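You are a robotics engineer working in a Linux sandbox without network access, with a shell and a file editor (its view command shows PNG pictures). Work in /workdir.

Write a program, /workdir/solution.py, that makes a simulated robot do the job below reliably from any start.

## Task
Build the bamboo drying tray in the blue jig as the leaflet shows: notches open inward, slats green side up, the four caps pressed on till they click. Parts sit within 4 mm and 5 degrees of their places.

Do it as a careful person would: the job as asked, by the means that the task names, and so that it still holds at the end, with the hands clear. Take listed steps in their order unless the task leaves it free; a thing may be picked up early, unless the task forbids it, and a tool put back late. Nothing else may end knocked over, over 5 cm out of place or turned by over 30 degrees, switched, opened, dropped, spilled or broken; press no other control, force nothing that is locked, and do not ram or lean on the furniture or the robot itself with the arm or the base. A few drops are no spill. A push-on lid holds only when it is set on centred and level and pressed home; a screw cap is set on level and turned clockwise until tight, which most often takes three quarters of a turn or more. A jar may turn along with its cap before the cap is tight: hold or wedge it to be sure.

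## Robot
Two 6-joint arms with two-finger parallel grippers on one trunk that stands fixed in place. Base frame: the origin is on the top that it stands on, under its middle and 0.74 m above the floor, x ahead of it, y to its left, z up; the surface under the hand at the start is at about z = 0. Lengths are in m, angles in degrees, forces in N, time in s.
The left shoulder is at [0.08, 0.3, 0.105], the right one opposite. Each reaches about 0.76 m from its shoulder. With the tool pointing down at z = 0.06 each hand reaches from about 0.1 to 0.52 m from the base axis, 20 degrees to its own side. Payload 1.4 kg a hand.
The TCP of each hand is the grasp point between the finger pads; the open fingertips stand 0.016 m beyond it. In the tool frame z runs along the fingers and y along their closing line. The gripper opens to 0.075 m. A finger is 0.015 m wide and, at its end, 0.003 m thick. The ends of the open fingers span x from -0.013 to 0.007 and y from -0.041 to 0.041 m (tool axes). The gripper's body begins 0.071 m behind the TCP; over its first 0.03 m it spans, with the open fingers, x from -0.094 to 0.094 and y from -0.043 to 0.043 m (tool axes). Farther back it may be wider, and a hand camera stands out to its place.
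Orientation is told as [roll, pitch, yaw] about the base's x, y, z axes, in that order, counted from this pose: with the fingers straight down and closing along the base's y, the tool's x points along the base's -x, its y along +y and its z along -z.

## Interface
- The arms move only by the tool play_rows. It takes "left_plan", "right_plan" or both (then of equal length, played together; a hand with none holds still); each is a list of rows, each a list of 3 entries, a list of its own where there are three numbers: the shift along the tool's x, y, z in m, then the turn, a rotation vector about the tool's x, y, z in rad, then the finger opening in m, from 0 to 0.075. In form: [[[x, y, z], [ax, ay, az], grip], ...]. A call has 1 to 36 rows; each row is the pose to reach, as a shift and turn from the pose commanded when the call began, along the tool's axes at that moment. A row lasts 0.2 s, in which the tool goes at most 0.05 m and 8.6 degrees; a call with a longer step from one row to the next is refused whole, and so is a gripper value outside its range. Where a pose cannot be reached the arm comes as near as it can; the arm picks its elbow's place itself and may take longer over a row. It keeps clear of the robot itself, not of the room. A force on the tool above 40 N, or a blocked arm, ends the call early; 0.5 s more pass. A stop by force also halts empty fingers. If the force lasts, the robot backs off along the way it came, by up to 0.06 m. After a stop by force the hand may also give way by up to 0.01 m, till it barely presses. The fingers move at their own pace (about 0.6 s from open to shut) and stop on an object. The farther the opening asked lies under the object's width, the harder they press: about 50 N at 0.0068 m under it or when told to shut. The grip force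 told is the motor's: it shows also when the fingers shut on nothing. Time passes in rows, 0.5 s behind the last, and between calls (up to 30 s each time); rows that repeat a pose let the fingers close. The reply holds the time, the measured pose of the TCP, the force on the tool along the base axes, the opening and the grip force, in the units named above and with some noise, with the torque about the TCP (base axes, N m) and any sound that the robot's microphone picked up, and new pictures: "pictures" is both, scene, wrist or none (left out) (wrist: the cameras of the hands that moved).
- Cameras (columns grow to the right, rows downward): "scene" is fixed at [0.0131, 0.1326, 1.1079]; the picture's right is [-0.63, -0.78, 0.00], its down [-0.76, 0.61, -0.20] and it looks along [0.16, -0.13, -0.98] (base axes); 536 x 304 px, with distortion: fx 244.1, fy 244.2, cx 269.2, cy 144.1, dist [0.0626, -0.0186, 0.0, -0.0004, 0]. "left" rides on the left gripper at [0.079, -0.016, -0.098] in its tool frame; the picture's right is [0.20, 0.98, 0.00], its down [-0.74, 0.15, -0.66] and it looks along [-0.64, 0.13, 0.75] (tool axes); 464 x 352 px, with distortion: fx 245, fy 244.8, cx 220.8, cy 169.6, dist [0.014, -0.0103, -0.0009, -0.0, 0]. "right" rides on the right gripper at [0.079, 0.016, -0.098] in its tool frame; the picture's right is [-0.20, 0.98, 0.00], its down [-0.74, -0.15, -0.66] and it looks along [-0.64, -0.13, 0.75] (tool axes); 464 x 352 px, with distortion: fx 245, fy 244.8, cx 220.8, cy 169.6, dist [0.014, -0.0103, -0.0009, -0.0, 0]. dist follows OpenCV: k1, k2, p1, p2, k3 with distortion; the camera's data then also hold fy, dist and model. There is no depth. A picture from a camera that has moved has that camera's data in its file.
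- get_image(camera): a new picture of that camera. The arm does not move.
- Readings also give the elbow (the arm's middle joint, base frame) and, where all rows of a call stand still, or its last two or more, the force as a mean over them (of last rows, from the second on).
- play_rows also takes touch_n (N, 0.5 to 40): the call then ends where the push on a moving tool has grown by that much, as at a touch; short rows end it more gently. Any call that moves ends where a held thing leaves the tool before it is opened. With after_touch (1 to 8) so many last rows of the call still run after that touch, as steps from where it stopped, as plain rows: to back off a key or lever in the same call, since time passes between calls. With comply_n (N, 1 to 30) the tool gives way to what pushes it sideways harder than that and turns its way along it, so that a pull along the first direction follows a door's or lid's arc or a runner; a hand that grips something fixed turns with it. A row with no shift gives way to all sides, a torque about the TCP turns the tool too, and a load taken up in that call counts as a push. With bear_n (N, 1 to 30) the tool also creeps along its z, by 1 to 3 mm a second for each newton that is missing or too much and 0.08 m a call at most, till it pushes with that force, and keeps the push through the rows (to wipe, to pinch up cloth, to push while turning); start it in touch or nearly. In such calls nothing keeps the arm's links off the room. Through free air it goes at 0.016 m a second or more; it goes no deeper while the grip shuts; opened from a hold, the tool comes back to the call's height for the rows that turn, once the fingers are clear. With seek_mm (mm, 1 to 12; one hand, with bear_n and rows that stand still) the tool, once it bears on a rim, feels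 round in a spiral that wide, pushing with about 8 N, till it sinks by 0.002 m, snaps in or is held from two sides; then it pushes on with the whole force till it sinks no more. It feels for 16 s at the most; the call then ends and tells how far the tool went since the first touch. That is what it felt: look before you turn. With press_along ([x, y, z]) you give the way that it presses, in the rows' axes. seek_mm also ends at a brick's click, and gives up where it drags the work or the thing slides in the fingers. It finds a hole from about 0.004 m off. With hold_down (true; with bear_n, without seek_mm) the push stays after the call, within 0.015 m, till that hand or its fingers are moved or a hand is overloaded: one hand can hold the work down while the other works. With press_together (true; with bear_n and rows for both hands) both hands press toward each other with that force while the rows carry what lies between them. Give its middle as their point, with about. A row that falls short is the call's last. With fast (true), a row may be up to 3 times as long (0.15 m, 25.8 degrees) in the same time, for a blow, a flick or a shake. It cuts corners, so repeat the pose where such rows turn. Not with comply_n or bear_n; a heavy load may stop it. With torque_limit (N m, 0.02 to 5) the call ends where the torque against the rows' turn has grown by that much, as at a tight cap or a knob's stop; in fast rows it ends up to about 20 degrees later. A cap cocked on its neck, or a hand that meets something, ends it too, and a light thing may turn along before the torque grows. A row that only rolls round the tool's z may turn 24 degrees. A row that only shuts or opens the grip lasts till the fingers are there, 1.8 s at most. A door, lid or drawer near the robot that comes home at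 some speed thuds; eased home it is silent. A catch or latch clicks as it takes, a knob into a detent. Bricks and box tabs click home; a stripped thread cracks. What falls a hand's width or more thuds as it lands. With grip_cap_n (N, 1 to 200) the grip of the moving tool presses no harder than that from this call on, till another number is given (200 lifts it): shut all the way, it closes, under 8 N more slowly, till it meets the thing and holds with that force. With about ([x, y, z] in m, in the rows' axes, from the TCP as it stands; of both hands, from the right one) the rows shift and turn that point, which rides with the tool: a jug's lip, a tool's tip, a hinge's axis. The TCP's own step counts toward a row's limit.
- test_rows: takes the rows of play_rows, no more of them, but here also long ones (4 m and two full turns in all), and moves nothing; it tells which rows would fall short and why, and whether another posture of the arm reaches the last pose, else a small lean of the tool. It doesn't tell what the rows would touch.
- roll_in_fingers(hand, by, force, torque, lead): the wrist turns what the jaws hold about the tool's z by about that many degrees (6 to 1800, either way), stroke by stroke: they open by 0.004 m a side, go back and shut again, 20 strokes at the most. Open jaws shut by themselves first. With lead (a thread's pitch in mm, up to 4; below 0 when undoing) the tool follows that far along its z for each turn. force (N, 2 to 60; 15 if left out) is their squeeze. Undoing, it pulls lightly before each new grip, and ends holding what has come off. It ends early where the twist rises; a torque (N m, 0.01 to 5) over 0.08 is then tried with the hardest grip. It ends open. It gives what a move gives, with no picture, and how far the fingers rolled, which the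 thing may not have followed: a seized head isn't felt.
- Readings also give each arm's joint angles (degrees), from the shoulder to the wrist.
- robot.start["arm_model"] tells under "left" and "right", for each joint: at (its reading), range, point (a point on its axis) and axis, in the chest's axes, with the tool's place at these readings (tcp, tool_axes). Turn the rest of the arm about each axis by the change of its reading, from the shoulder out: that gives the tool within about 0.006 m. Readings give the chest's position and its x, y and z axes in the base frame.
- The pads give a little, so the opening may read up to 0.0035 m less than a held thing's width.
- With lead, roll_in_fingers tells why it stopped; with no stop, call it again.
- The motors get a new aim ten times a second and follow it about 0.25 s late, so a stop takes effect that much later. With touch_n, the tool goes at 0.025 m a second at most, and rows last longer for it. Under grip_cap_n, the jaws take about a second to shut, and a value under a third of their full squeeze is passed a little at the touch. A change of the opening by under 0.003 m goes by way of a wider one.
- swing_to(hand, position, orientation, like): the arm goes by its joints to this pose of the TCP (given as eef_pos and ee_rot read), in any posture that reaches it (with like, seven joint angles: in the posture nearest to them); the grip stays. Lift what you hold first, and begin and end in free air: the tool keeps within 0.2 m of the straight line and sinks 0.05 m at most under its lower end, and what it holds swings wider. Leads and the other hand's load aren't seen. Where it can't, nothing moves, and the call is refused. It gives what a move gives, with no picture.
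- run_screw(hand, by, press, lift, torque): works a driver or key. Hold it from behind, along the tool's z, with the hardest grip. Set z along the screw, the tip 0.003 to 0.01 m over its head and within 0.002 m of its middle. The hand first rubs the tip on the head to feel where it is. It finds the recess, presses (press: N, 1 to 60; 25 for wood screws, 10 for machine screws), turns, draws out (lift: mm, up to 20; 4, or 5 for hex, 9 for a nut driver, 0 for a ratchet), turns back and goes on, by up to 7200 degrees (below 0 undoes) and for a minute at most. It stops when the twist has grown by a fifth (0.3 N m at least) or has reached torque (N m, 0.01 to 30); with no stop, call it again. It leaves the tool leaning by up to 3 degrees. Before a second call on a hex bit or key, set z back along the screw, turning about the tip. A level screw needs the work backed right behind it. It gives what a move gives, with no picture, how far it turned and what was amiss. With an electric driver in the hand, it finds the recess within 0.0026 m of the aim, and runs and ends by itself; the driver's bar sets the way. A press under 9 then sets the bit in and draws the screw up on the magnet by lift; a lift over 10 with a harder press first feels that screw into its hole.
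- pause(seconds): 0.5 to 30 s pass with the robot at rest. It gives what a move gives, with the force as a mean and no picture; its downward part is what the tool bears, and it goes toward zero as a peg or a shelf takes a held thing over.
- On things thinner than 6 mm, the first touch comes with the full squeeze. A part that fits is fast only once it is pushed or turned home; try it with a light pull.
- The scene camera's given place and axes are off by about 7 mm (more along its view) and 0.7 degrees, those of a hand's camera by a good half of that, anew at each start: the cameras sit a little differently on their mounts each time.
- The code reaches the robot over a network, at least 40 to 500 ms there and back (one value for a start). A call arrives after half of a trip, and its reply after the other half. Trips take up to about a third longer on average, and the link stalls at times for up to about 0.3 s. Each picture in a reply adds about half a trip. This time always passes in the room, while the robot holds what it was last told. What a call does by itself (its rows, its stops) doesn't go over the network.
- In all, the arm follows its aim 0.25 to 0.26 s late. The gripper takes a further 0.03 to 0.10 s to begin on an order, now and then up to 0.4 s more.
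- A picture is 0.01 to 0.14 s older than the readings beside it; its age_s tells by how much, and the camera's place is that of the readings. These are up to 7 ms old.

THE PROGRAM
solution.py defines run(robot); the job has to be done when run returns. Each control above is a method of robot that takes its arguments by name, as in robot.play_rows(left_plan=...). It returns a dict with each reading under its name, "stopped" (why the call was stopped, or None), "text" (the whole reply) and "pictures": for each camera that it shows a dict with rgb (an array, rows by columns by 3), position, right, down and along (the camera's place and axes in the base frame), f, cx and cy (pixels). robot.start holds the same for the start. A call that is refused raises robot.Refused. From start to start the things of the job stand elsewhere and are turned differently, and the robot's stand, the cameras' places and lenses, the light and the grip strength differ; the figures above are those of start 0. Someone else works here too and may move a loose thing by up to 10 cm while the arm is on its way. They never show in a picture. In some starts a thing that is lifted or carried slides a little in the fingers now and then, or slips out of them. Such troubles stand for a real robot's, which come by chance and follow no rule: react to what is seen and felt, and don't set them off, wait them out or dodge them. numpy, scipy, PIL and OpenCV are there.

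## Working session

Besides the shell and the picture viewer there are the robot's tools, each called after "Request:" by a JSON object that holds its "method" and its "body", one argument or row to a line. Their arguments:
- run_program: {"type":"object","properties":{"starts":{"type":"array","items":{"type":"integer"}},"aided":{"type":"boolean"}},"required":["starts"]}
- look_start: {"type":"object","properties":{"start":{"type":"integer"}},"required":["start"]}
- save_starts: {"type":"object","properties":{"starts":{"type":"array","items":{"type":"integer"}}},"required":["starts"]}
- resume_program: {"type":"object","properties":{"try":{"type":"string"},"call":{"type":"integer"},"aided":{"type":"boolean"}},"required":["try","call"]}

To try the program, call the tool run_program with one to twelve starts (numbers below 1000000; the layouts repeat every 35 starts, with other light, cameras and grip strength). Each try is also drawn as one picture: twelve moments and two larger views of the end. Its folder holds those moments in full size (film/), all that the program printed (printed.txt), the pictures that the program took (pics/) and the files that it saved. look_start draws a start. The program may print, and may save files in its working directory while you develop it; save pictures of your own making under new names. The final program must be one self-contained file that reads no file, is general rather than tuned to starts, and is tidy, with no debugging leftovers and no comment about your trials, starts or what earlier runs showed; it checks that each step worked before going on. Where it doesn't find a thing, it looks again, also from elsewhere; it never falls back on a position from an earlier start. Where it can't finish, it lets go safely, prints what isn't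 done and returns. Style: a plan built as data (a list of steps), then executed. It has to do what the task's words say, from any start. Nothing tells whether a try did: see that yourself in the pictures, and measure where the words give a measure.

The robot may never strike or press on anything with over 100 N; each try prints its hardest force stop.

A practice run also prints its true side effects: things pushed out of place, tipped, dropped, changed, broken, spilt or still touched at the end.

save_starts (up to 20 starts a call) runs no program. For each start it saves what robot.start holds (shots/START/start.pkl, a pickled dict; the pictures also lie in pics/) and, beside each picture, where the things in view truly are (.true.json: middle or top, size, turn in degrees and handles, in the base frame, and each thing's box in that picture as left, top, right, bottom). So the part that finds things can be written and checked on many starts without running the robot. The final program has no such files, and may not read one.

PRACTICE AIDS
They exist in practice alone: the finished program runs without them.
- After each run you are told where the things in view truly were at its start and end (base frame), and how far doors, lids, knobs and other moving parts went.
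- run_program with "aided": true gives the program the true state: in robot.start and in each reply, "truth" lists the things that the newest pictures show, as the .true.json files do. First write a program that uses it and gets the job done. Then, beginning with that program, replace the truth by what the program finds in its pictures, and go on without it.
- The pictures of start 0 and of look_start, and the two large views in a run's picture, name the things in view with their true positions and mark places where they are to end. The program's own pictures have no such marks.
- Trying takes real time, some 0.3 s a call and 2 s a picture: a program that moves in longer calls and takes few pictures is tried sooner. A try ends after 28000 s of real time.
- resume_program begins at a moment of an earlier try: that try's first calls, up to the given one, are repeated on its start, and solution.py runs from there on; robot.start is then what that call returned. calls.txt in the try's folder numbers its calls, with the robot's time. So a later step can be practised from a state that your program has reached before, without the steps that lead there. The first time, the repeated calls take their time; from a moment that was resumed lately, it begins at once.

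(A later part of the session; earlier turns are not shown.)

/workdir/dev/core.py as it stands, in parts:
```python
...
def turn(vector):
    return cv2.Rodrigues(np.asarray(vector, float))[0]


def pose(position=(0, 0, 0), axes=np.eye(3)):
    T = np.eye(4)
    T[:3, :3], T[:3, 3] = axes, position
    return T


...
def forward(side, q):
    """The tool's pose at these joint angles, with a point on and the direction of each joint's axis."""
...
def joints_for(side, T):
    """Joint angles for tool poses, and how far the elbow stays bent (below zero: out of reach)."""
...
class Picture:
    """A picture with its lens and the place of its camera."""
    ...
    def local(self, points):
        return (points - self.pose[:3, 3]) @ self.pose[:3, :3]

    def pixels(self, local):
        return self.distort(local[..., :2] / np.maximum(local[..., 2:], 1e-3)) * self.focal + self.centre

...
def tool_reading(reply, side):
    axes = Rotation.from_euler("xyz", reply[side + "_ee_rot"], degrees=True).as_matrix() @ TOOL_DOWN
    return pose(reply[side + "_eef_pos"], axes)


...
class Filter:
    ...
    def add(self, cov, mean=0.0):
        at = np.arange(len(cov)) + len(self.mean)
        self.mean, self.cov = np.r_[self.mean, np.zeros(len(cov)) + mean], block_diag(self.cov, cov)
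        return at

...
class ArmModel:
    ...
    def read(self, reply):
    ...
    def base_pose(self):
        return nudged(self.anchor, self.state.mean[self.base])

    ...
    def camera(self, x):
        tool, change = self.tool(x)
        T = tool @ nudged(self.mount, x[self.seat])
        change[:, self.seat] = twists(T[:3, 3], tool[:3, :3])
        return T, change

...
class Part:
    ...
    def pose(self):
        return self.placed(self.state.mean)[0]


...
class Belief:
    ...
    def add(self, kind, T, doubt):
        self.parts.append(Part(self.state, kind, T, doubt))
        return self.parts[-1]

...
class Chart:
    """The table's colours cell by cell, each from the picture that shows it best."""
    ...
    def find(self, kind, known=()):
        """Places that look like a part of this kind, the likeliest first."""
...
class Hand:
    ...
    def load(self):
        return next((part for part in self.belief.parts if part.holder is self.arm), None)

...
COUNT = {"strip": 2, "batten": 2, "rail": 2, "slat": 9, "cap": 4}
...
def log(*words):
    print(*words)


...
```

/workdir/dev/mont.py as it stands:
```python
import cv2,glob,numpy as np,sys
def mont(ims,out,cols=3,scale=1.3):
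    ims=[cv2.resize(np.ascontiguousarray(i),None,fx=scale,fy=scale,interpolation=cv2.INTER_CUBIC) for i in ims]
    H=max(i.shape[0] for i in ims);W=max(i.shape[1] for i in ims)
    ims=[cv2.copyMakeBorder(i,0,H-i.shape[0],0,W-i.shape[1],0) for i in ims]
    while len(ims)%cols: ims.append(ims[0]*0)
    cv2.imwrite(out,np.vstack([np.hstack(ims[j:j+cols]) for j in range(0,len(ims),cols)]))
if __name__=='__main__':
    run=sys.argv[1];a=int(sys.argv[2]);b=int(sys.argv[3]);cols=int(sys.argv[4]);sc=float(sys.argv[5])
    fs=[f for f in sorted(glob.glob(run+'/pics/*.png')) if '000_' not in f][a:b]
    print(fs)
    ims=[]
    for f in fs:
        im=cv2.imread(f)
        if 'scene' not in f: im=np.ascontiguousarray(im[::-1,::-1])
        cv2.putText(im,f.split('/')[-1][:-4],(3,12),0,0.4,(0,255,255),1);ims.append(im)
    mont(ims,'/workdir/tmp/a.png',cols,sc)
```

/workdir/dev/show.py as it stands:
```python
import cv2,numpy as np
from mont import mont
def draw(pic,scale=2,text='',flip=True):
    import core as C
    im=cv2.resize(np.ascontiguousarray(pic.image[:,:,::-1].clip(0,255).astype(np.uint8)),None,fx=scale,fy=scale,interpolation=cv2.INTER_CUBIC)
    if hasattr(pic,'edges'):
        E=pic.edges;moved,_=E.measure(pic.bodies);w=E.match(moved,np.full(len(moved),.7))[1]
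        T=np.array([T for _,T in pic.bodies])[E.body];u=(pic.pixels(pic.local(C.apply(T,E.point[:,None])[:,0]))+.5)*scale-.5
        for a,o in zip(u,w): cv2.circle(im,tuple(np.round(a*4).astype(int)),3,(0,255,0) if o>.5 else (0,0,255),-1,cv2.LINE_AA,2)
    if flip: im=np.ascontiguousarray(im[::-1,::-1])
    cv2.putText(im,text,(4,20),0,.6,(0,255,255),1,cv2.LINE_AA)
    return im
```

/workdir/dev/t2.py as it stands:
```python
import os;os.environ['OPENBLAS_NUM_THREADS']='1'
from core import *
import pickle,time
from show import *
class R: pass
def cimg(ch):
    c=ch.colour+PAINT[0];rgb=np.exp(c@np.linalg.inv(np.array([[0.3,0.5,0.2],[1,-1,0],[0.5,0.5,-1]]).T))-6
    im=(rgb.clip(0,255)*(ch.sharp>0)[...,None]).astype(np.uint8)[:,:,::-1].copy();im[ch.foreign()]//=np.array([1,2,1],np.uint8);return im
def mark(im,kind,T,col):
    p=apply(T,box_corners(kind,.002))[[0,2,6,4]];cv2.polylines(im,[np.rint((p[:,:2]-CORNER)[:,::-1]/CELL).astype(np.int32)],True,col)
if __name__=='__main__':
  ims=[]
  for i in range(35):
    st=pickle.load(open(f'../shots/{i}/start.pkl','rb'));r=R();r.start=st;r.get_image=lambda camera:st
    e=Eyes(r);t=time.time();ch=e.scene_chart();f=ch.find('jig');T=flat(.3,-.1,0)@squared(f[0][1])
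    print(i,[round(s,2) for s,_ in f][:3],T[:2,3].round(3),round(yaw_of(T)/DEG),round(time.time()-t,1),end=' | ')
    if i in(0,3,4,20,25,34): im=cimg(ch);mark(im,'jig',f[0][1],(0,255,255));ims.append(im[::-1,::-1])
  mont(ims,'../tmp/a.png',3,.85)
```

View /workdir/runs/009_start0/film.png

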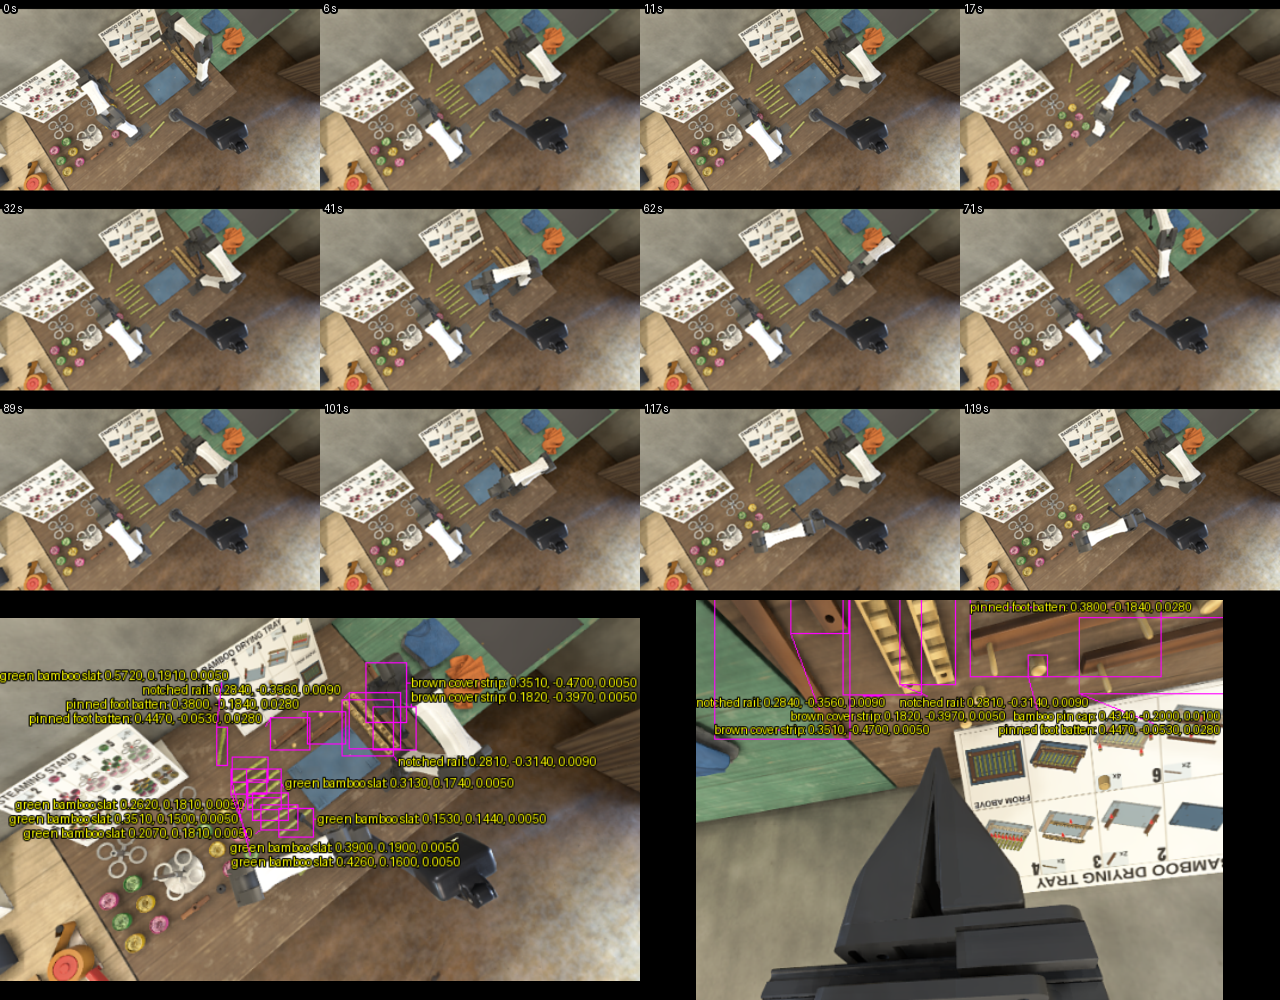

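```bash
cd /workdir/dev && python3 - <<'E'
import kin,numpy as np,pickle
from core import *
np.set_printoptions(precision=3,suppress=True,linewidth=200)
L=kin.load('../runs/009_start0/log.pkl')
r0=L[-2][2];T0=tool_reading(r0,'left')
for row in L[-1][1]['left_plan'][:12]:
    T=T0@pose(row[0],turn(row[1]));q=joints_for('left',T)[0];_,P,_=forward('left',q)
    print(np.degrees(q).round(0),T[:3,3],P[3],P[4])
print()
T0=tool_reading(L[-4][2],'left') if 'left_eef_pos' in L[-4][2] else None
T0=tool_reading(L[-3][2],'left')
for row in L[-2][1]['left_plan'][-14:]:
    T=T0@pose(row[0],turn(row[1]));q=joints_for('left',T)[0];_,P,_=forward('left',q)
    print(np.degrees(q).round(0),T[:3,3],P[3],P[4])
for i in range(35):
    s=pickle.load(open(f'../shots/{i}/start.pkl','rb'));print(i,np.array(s['pictures']['scene']['position']),end='; ')
print(s.keys())
E
```

```text
[-108.  -15.  117.   80.   -0.   80.] [0.041 0.108 0.13 ] [-0.004  0.108  0.37 ] [-0.003  0.11   0.296]
[-108.  -15.  117.   80.   -0.   80.] [0.041 0.108 0.13 ] [-0.004  0.108  0.37 ] [-0.003  0.11   0.296]
[-105.  -12.  114.   79.   -0.   77.] [0.05  0.095 0.13 ] [0.005 0.09  0.37 ] [0.005 0.092 0.296]
[-101.   -9.  112.   79.   -0.   75.] [0.06  0.083 0.131] [0.016 0.073 0.371] [0.016 0.075 0.297]
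[-98.  -6. 109.  78.  -0.  72.] [0.071 0.071 0.131] [0.028 0.056 0.371] [0.028 0.058 0.297]
[-94.  -3. 106.  78.  -0.  69.] [0.083 0.06  0.131] [0.042 0.041 0.371] [0.042 0.043 0.297]
[-91.   0. 103.  78.  -0.  66.] [0.096 0.049 0.132] [0.057 0.026 0.371] [0.057 0.028 0.298]
[-87.   4.  99.  78.  -0.  64.] [0.111 0.039 0.132] [0.074 0.012 0.372] [0.074 0.014 0.298]
[-84.   7.  96.  79.  -0.  61.] [0.126 0.03  0.132] [ 0.093 -0.001  0.372] [0.092 0.001 0.298]
[-81.  10.  92.  79.  -0.  58.] [0.143 0.022 0.132] [ 0.112 -0.013  0.372] [ 0.112 -0.011  0.298]
[-77.  13.  89.  80.  -0.  55.] [0.16  0.015 0.132] [ 0.133 -0.023  0.372] [ 0.133 -0.021  0.298]
[-74.  16.  84.  81.  -0.  52.] [0.178 0.009 0.133] [ 0.156 -0.032  0.372] [ 0.155 -0.03   0.298]

[-71. -13. 109.  83.  -8.  61.] [0.138 0.121 0.153] [0.128 0.103 0.397] [0.129 0.101 0.323]
[-75. -13. 110.  82.  -7.  63.] [0.128 0.117 0.15 ] [0.114 0.098 0.394] [0.114 0.097 0.32 ]
[-79. -13. 111.  82.  -6.  66.] [0.118 0.114 0.147] [0.1   0.094 0.391] [0.1   0.094 0.317]
[-83. -13. 111.  82.  -5.  68.] [0.107 0.111 0.144] [0.085 0.092 0.388] [0.085 0.092 0.314]
[-87. -14. 112.  82.  -5.  70.] [0.097 0.109 0.142] [0.07  0.091 0.384] [0.07  0.092 0.311]
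[-91. -14. 113.  82.  -4.  72.] [0.086 0.108 0.139] [0.055 0.092 0.381] [0.055 0.093 0.307]
[-96. -14. 114.  81.  -3.  74.] [0.075 0.107 0.136] [0.04  0.094 0.378] [0.04  0.096 0.304]
[-100.  -15.  115.   81.   -2.   76.] [0.065 0.107 0.133] [0.025 0.098 0.374] [0.025 0.099 0.3  ]
[-104.  -15.  116.   80.   -1.   79.] [0.054 0.107 0.13 ] [0.011 0.103 0.371] [0.011 0.105 0.297]
[-108.  -16.  118.   80.    0.   81.] [0.043 0.108 0.127] [-0.003  0.109  0.367] [-0.002  0.111  0.293]
[-108.  -16.  118.   80.    0.   81.] [0.043 0.108 0.127] [-0.003  0.109  0.367] [-0.002  0.111  0.293]
[-108.  -16.  118.   80.    0.   81.] [0.043 0.108 0.127] [-0.003  0.109  0.367] [-0.002  0.111  0.293]
[-108.  -16.  118.   80.    0.   81.] [0.043 0.108 0.127] [-0.003  0.109  0.367] [-0.002  0.111  0.293]
[-108.  -16.  118.   80.    0.   81.] [0.043 0.108 0.127] [-0.003  0.109  0.367] [-0.002  0.111  0.293]
0 [0.013 0.133 1.108]; 1 [ 0.222 -0.011  1.083]; 2 [ 0.093 -0.08   1.063]; 3 [0.134 0.032 1.174]; 4 [-0.512  0.815  0.49 ]; 5 [0.015 0.01  1.081]; 6 [0.101 0.101 1.137]; 7 [ 0.196 -0.117  1.099]; 8 [ 0.157 -0.16   1.108]; 9 [0.068 0.237 1.154]; 10 [0.154 0.2   1.119]; 11 [ 0.103 -0.053  1.129]; 12 [ 0.026 -0.056  1.066]; 13 [ 0.073 -0.018  1.046]; 14 [0.086 0.2   1.125]; 15 [0.091 0.016 1.086]; 16 [0.184 0.281 1.104]; 17 [0.095 0.134 1.048]; 18 [0.185 0.106 1.073]; 19 [ 0.209 -0.282  1.093]; 20 [ 0.108 -0.511  1.119]; 21 [ 0.022 -0.101  1.093]; 22 [ 0.147 -0.013  1.05 ]; 23 [0.148 0.014 1.086]; 24 [-0.004 -0.404  1.348]; 25 [ 0.188 -0.487  1.129]; 26 [0.105 0.196 1.146]; 27 [0.163 0.022 1.099]; 28 [ 0.074 -0.001  1.058]; 29 [-0.045  0.18   1.075]; 30 [-0.009  0.249  1.077]; 31 [ 0.111 -0.14   1.095]; 32 [ 0.165 -0.085  1.081]; 33 [ 0.221 -0.041  1.083]; 34 [ 0.035 -0.482  1.349]; dict_keys(['stopped',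 'text', 'time_s', 'left_eef_pos', 'left_ee_rot', 'left_wrist_force', 'left_moment', 'left_gripper_width', 'left_grasp_force', 'left_joint angles', 'left_elbow', 'right_eef_pos', 'right_ee_rot', 'right_wrist_force', 'right_moment', 'right_gripper_width', 'right_grasp_force', 'right_joint angles', 'right_elbow', 'chest position', 'chest axes', 'pictures', 'arm_model'])
```

```bash
cd /workdir/dev && python3 - <<'E'
import numpy as np,pickle
from core import *
from mont import mont
ims=[]
for i in (0,4,20,25,34,1,2,3,7):
    s=pickle.load(open(f'../shots/{i}/start.pkl','rb'));p=Picture(s['pictures']['scene'])
    im=cv2.resize(np.ascontiguousarray(p.image[:,:,::-1].astype(np.uint8)),None,fx=1.2,fy=1.2)
    for col,pts in (((0,255,255),[(-.02,0,z) for z in np.arange(0,.8,.1)]),((0,0,255),[(-.02-z*.17,0,z) for z in np.arange(0,.8,.1)])):
        for u in p.pixels(p.local(np.array(pts))): cv2.circle(im,tuple((u*1.2).astype(int)),2,col,-1)
    ims.append(im)
mont(ims,'../tmp/a.png',3,1)
E
```

```text
(no output)
```

View /workdir/tmp/a.png

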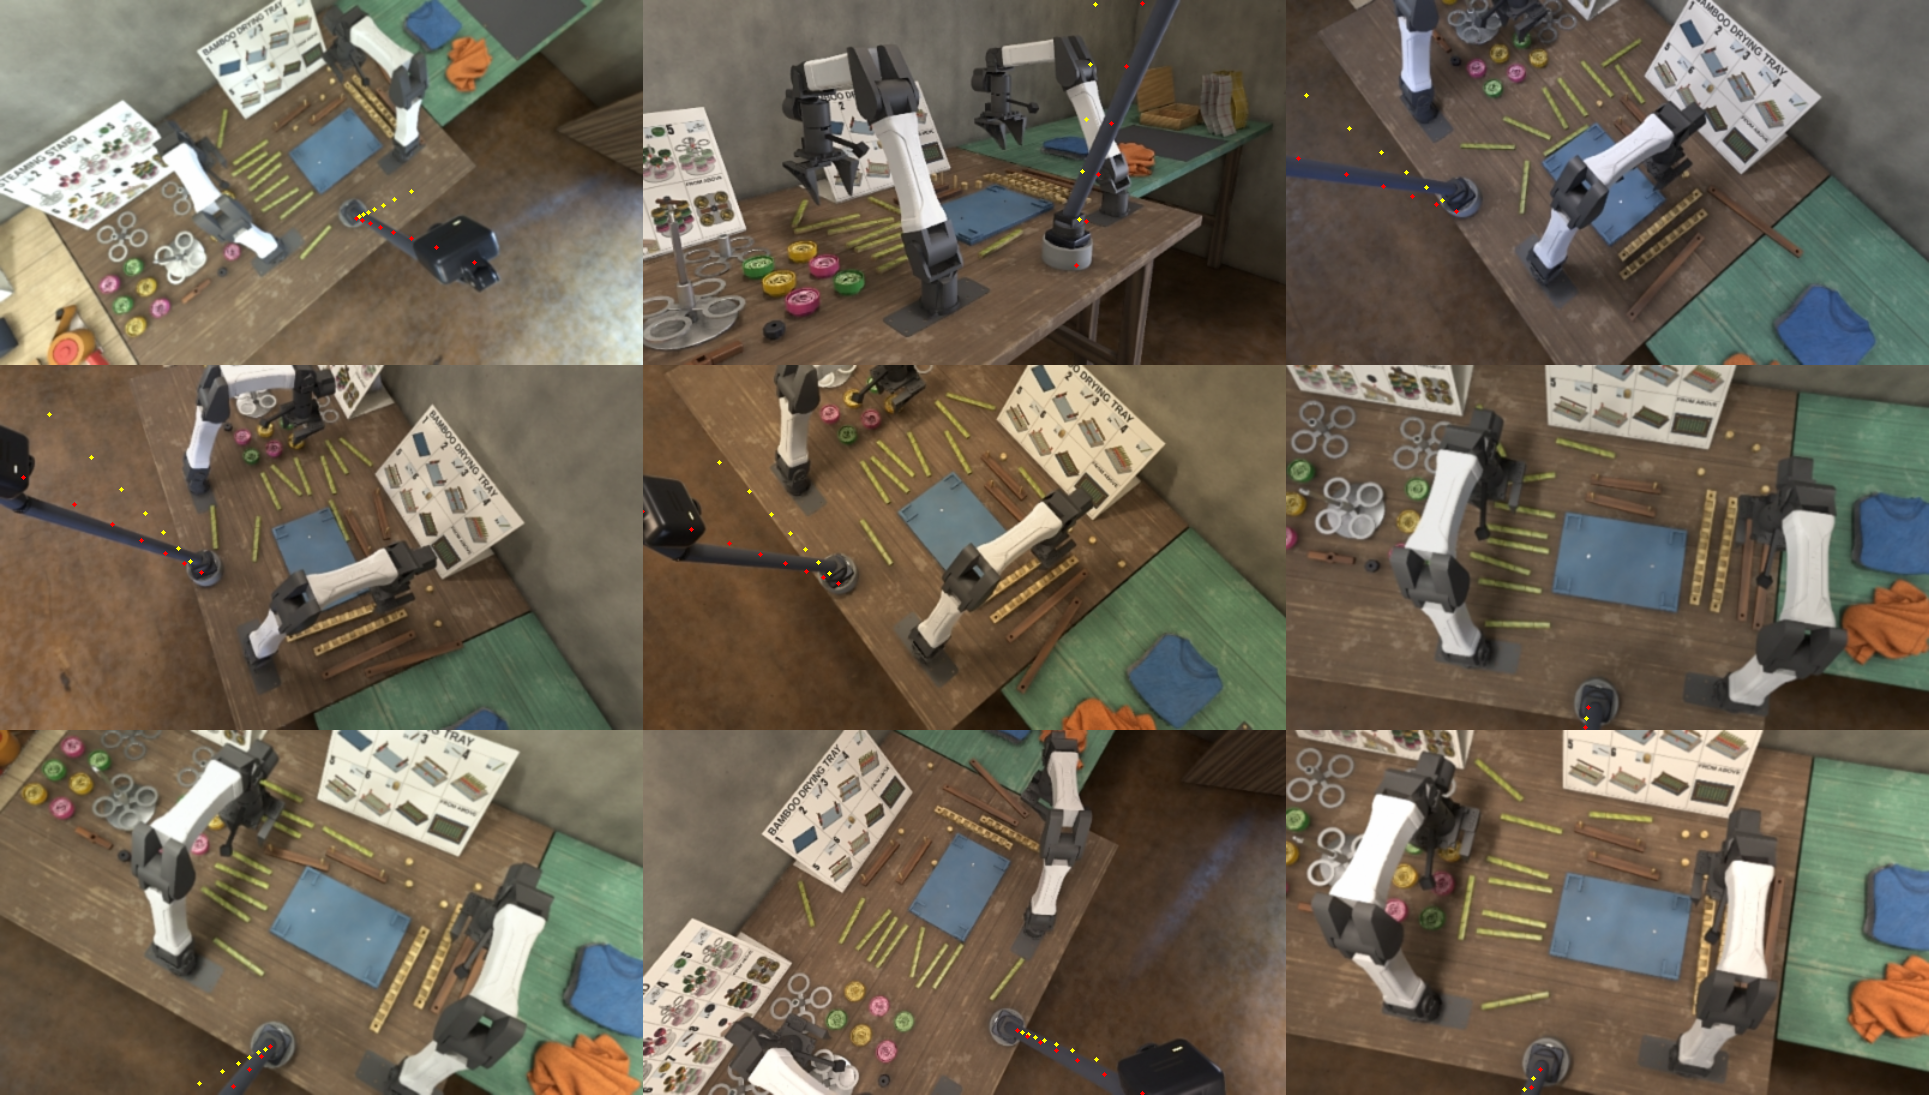

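```bash
cd /workdir
cat > dev/replay.py <<'E'
import os;os.environ['OPENBLAS_NUM_THREADS']='1'
import kin,importlib.util,sys,numpy as np
np.set_printoptions(precision=3,suppress=True,linewidth=200)
class End(BaseException): pass
class Replay:
    class Refused(Exception): pass
    def __init__(s,run,upto=10**9):
        s.L=[l for l in kin.load(f'/workdir/runs/{run}/log.pkl') if l[2] is not None];s.start=s.L[0][2];s.n=0;s.upto=upto
    def note(s,*a,**k): pass
    def __getattr__(s,name):
        def g(**k):
            if s.n+1>=len(s.L) or s.n>=s.upto: raise End()
            s.n+=1;assert s.L[s.n][0]==name,(s.n,name,s.L[s.n][0]);return s.L[s.n][2]
        return g
def used(run):
    sp=importlib.util.spec_from_file_location('core',f'/workdir/runs/{run}/core_used.py');m=importlib.util.module_from_spec(sp);sys.modules['core']=m;sp.loader.exec_module(m);return m
E
cat > dev/t3.py <<'E'
from replay import *
import time,pickle
from core import *
from t2 import cimg,mark
from show import *
from shapes import truth_bodies
ims=[]
for run in sys.argv[1:]:
    R=Replay(run);t=time.time();e=globals()['run_']=__import__('core').run(R);print('time',time.time()-t,len(e.shots))
    ch=Chart();B=e.belief
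    for hand,reply,p in e.shots:
        hand.arm.read(reply);p.pose=hand.arm.camera(B.state.mean)[0];ch.add(p,e.clear[hand.side])
    im=cimg(ch);W=B.arms['right'].base_pose()
    for k in COUNT:
        t=time.time();f=ch.find(k,B.parts);print(k,[round(s,2) for s,_ in f],round(time.time()-t,1))
        for s,T in f[:COUNT[k]+2]: mark(im,k,T,{'strip':(255,0,0),'batten':(0,0,255),'rail':(0,255,255),'slat':(255,255,0),'cap':(255,0,255)}[k])
    ims+=[cimg(ch)[::-1,::-1],im[::-1,::-1]]
mont(ims,'../tmp/a.png',2,1.3)
E
cd dev && ls -l --time-style=full-iso ../runs/009_start*/log.pkl ../runs/009_start0/core_used.py && python3 t3.py 009_start4 009_start20
```

```text
-rw-r--r-- 1 agent agent    50800 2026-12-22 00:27:51.334202098 +0000 ../runs/009_start0/core_used.py
-rw-r--r-- 1 agent agent 10930355 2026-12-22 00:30:25.318518922 +0000 ../runs/009_start0/log.pkl
-rw-r--r-- 1 agent agent 14398254 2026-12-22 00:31:05.546520308 +0000 ../runs/009_start20/log.pkl
-rw-r--r-- 1 agent agent 14404003 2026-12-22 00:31:17.086520706 +0000 ../runs/009_start4/log.pkl
jig view left 0.83
jig view left 0.83
jig view left 0.88
jig view right 0.82
jig view right 0.68
jig view right 0.74
time 13.013771295547485 24
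strip [0.48, 0.43, 0.42, 0.41, 0.33, 0.32, 0.29, 0.27, 0.26, 0.26, 0.25] 5.2
batten [0.87, 0.81, 0.45, 0.41, 0.41, 0.36, 0.34, 0.32, 0.31, 0.31, 0.29, 0.29, 0.28, 0.28] 3.1
rail [0.76, 0.56] 4.4
slat [0.98, 0.97, 0.97, 0.96, 0.95, 0.94, 0.94, 0.86, 0.76] 2.9
cap [0.78, 0.74, 0.65, 0.59, 0.47, 0.44, 0.41, 0.39, 0.39, 0.38, 0.38, 0.35, 0.35, 0.35] 0.1
jig view left 0.78
jig view left 0.82
jig view left 0.76
jig view right 0.83
jig view right 0.73
jig view right 0.86
time 10.92641830444336 24
strip [0.92, 0.49, 0.46, 0.44, 0.34, 0.29] 4.5
batten [0.8, 0.74, 0.61, 0.36, 0.35, 0.29, 0.27] 2.8
rail [0.81, 0.72, 0.3] 4.4
slat [0.98, 0.96, 0.96, 0.95, 0.94, 0.92, 0.92, 0.88, 0.83] 2.7
cap [0.78, 0.77, 0.72, 0.69, 0.46, 0.42, 0.41, 0.37, 0.36, 0.35, 0.33, 0.32, 0.31, 0.31] 0.2
```

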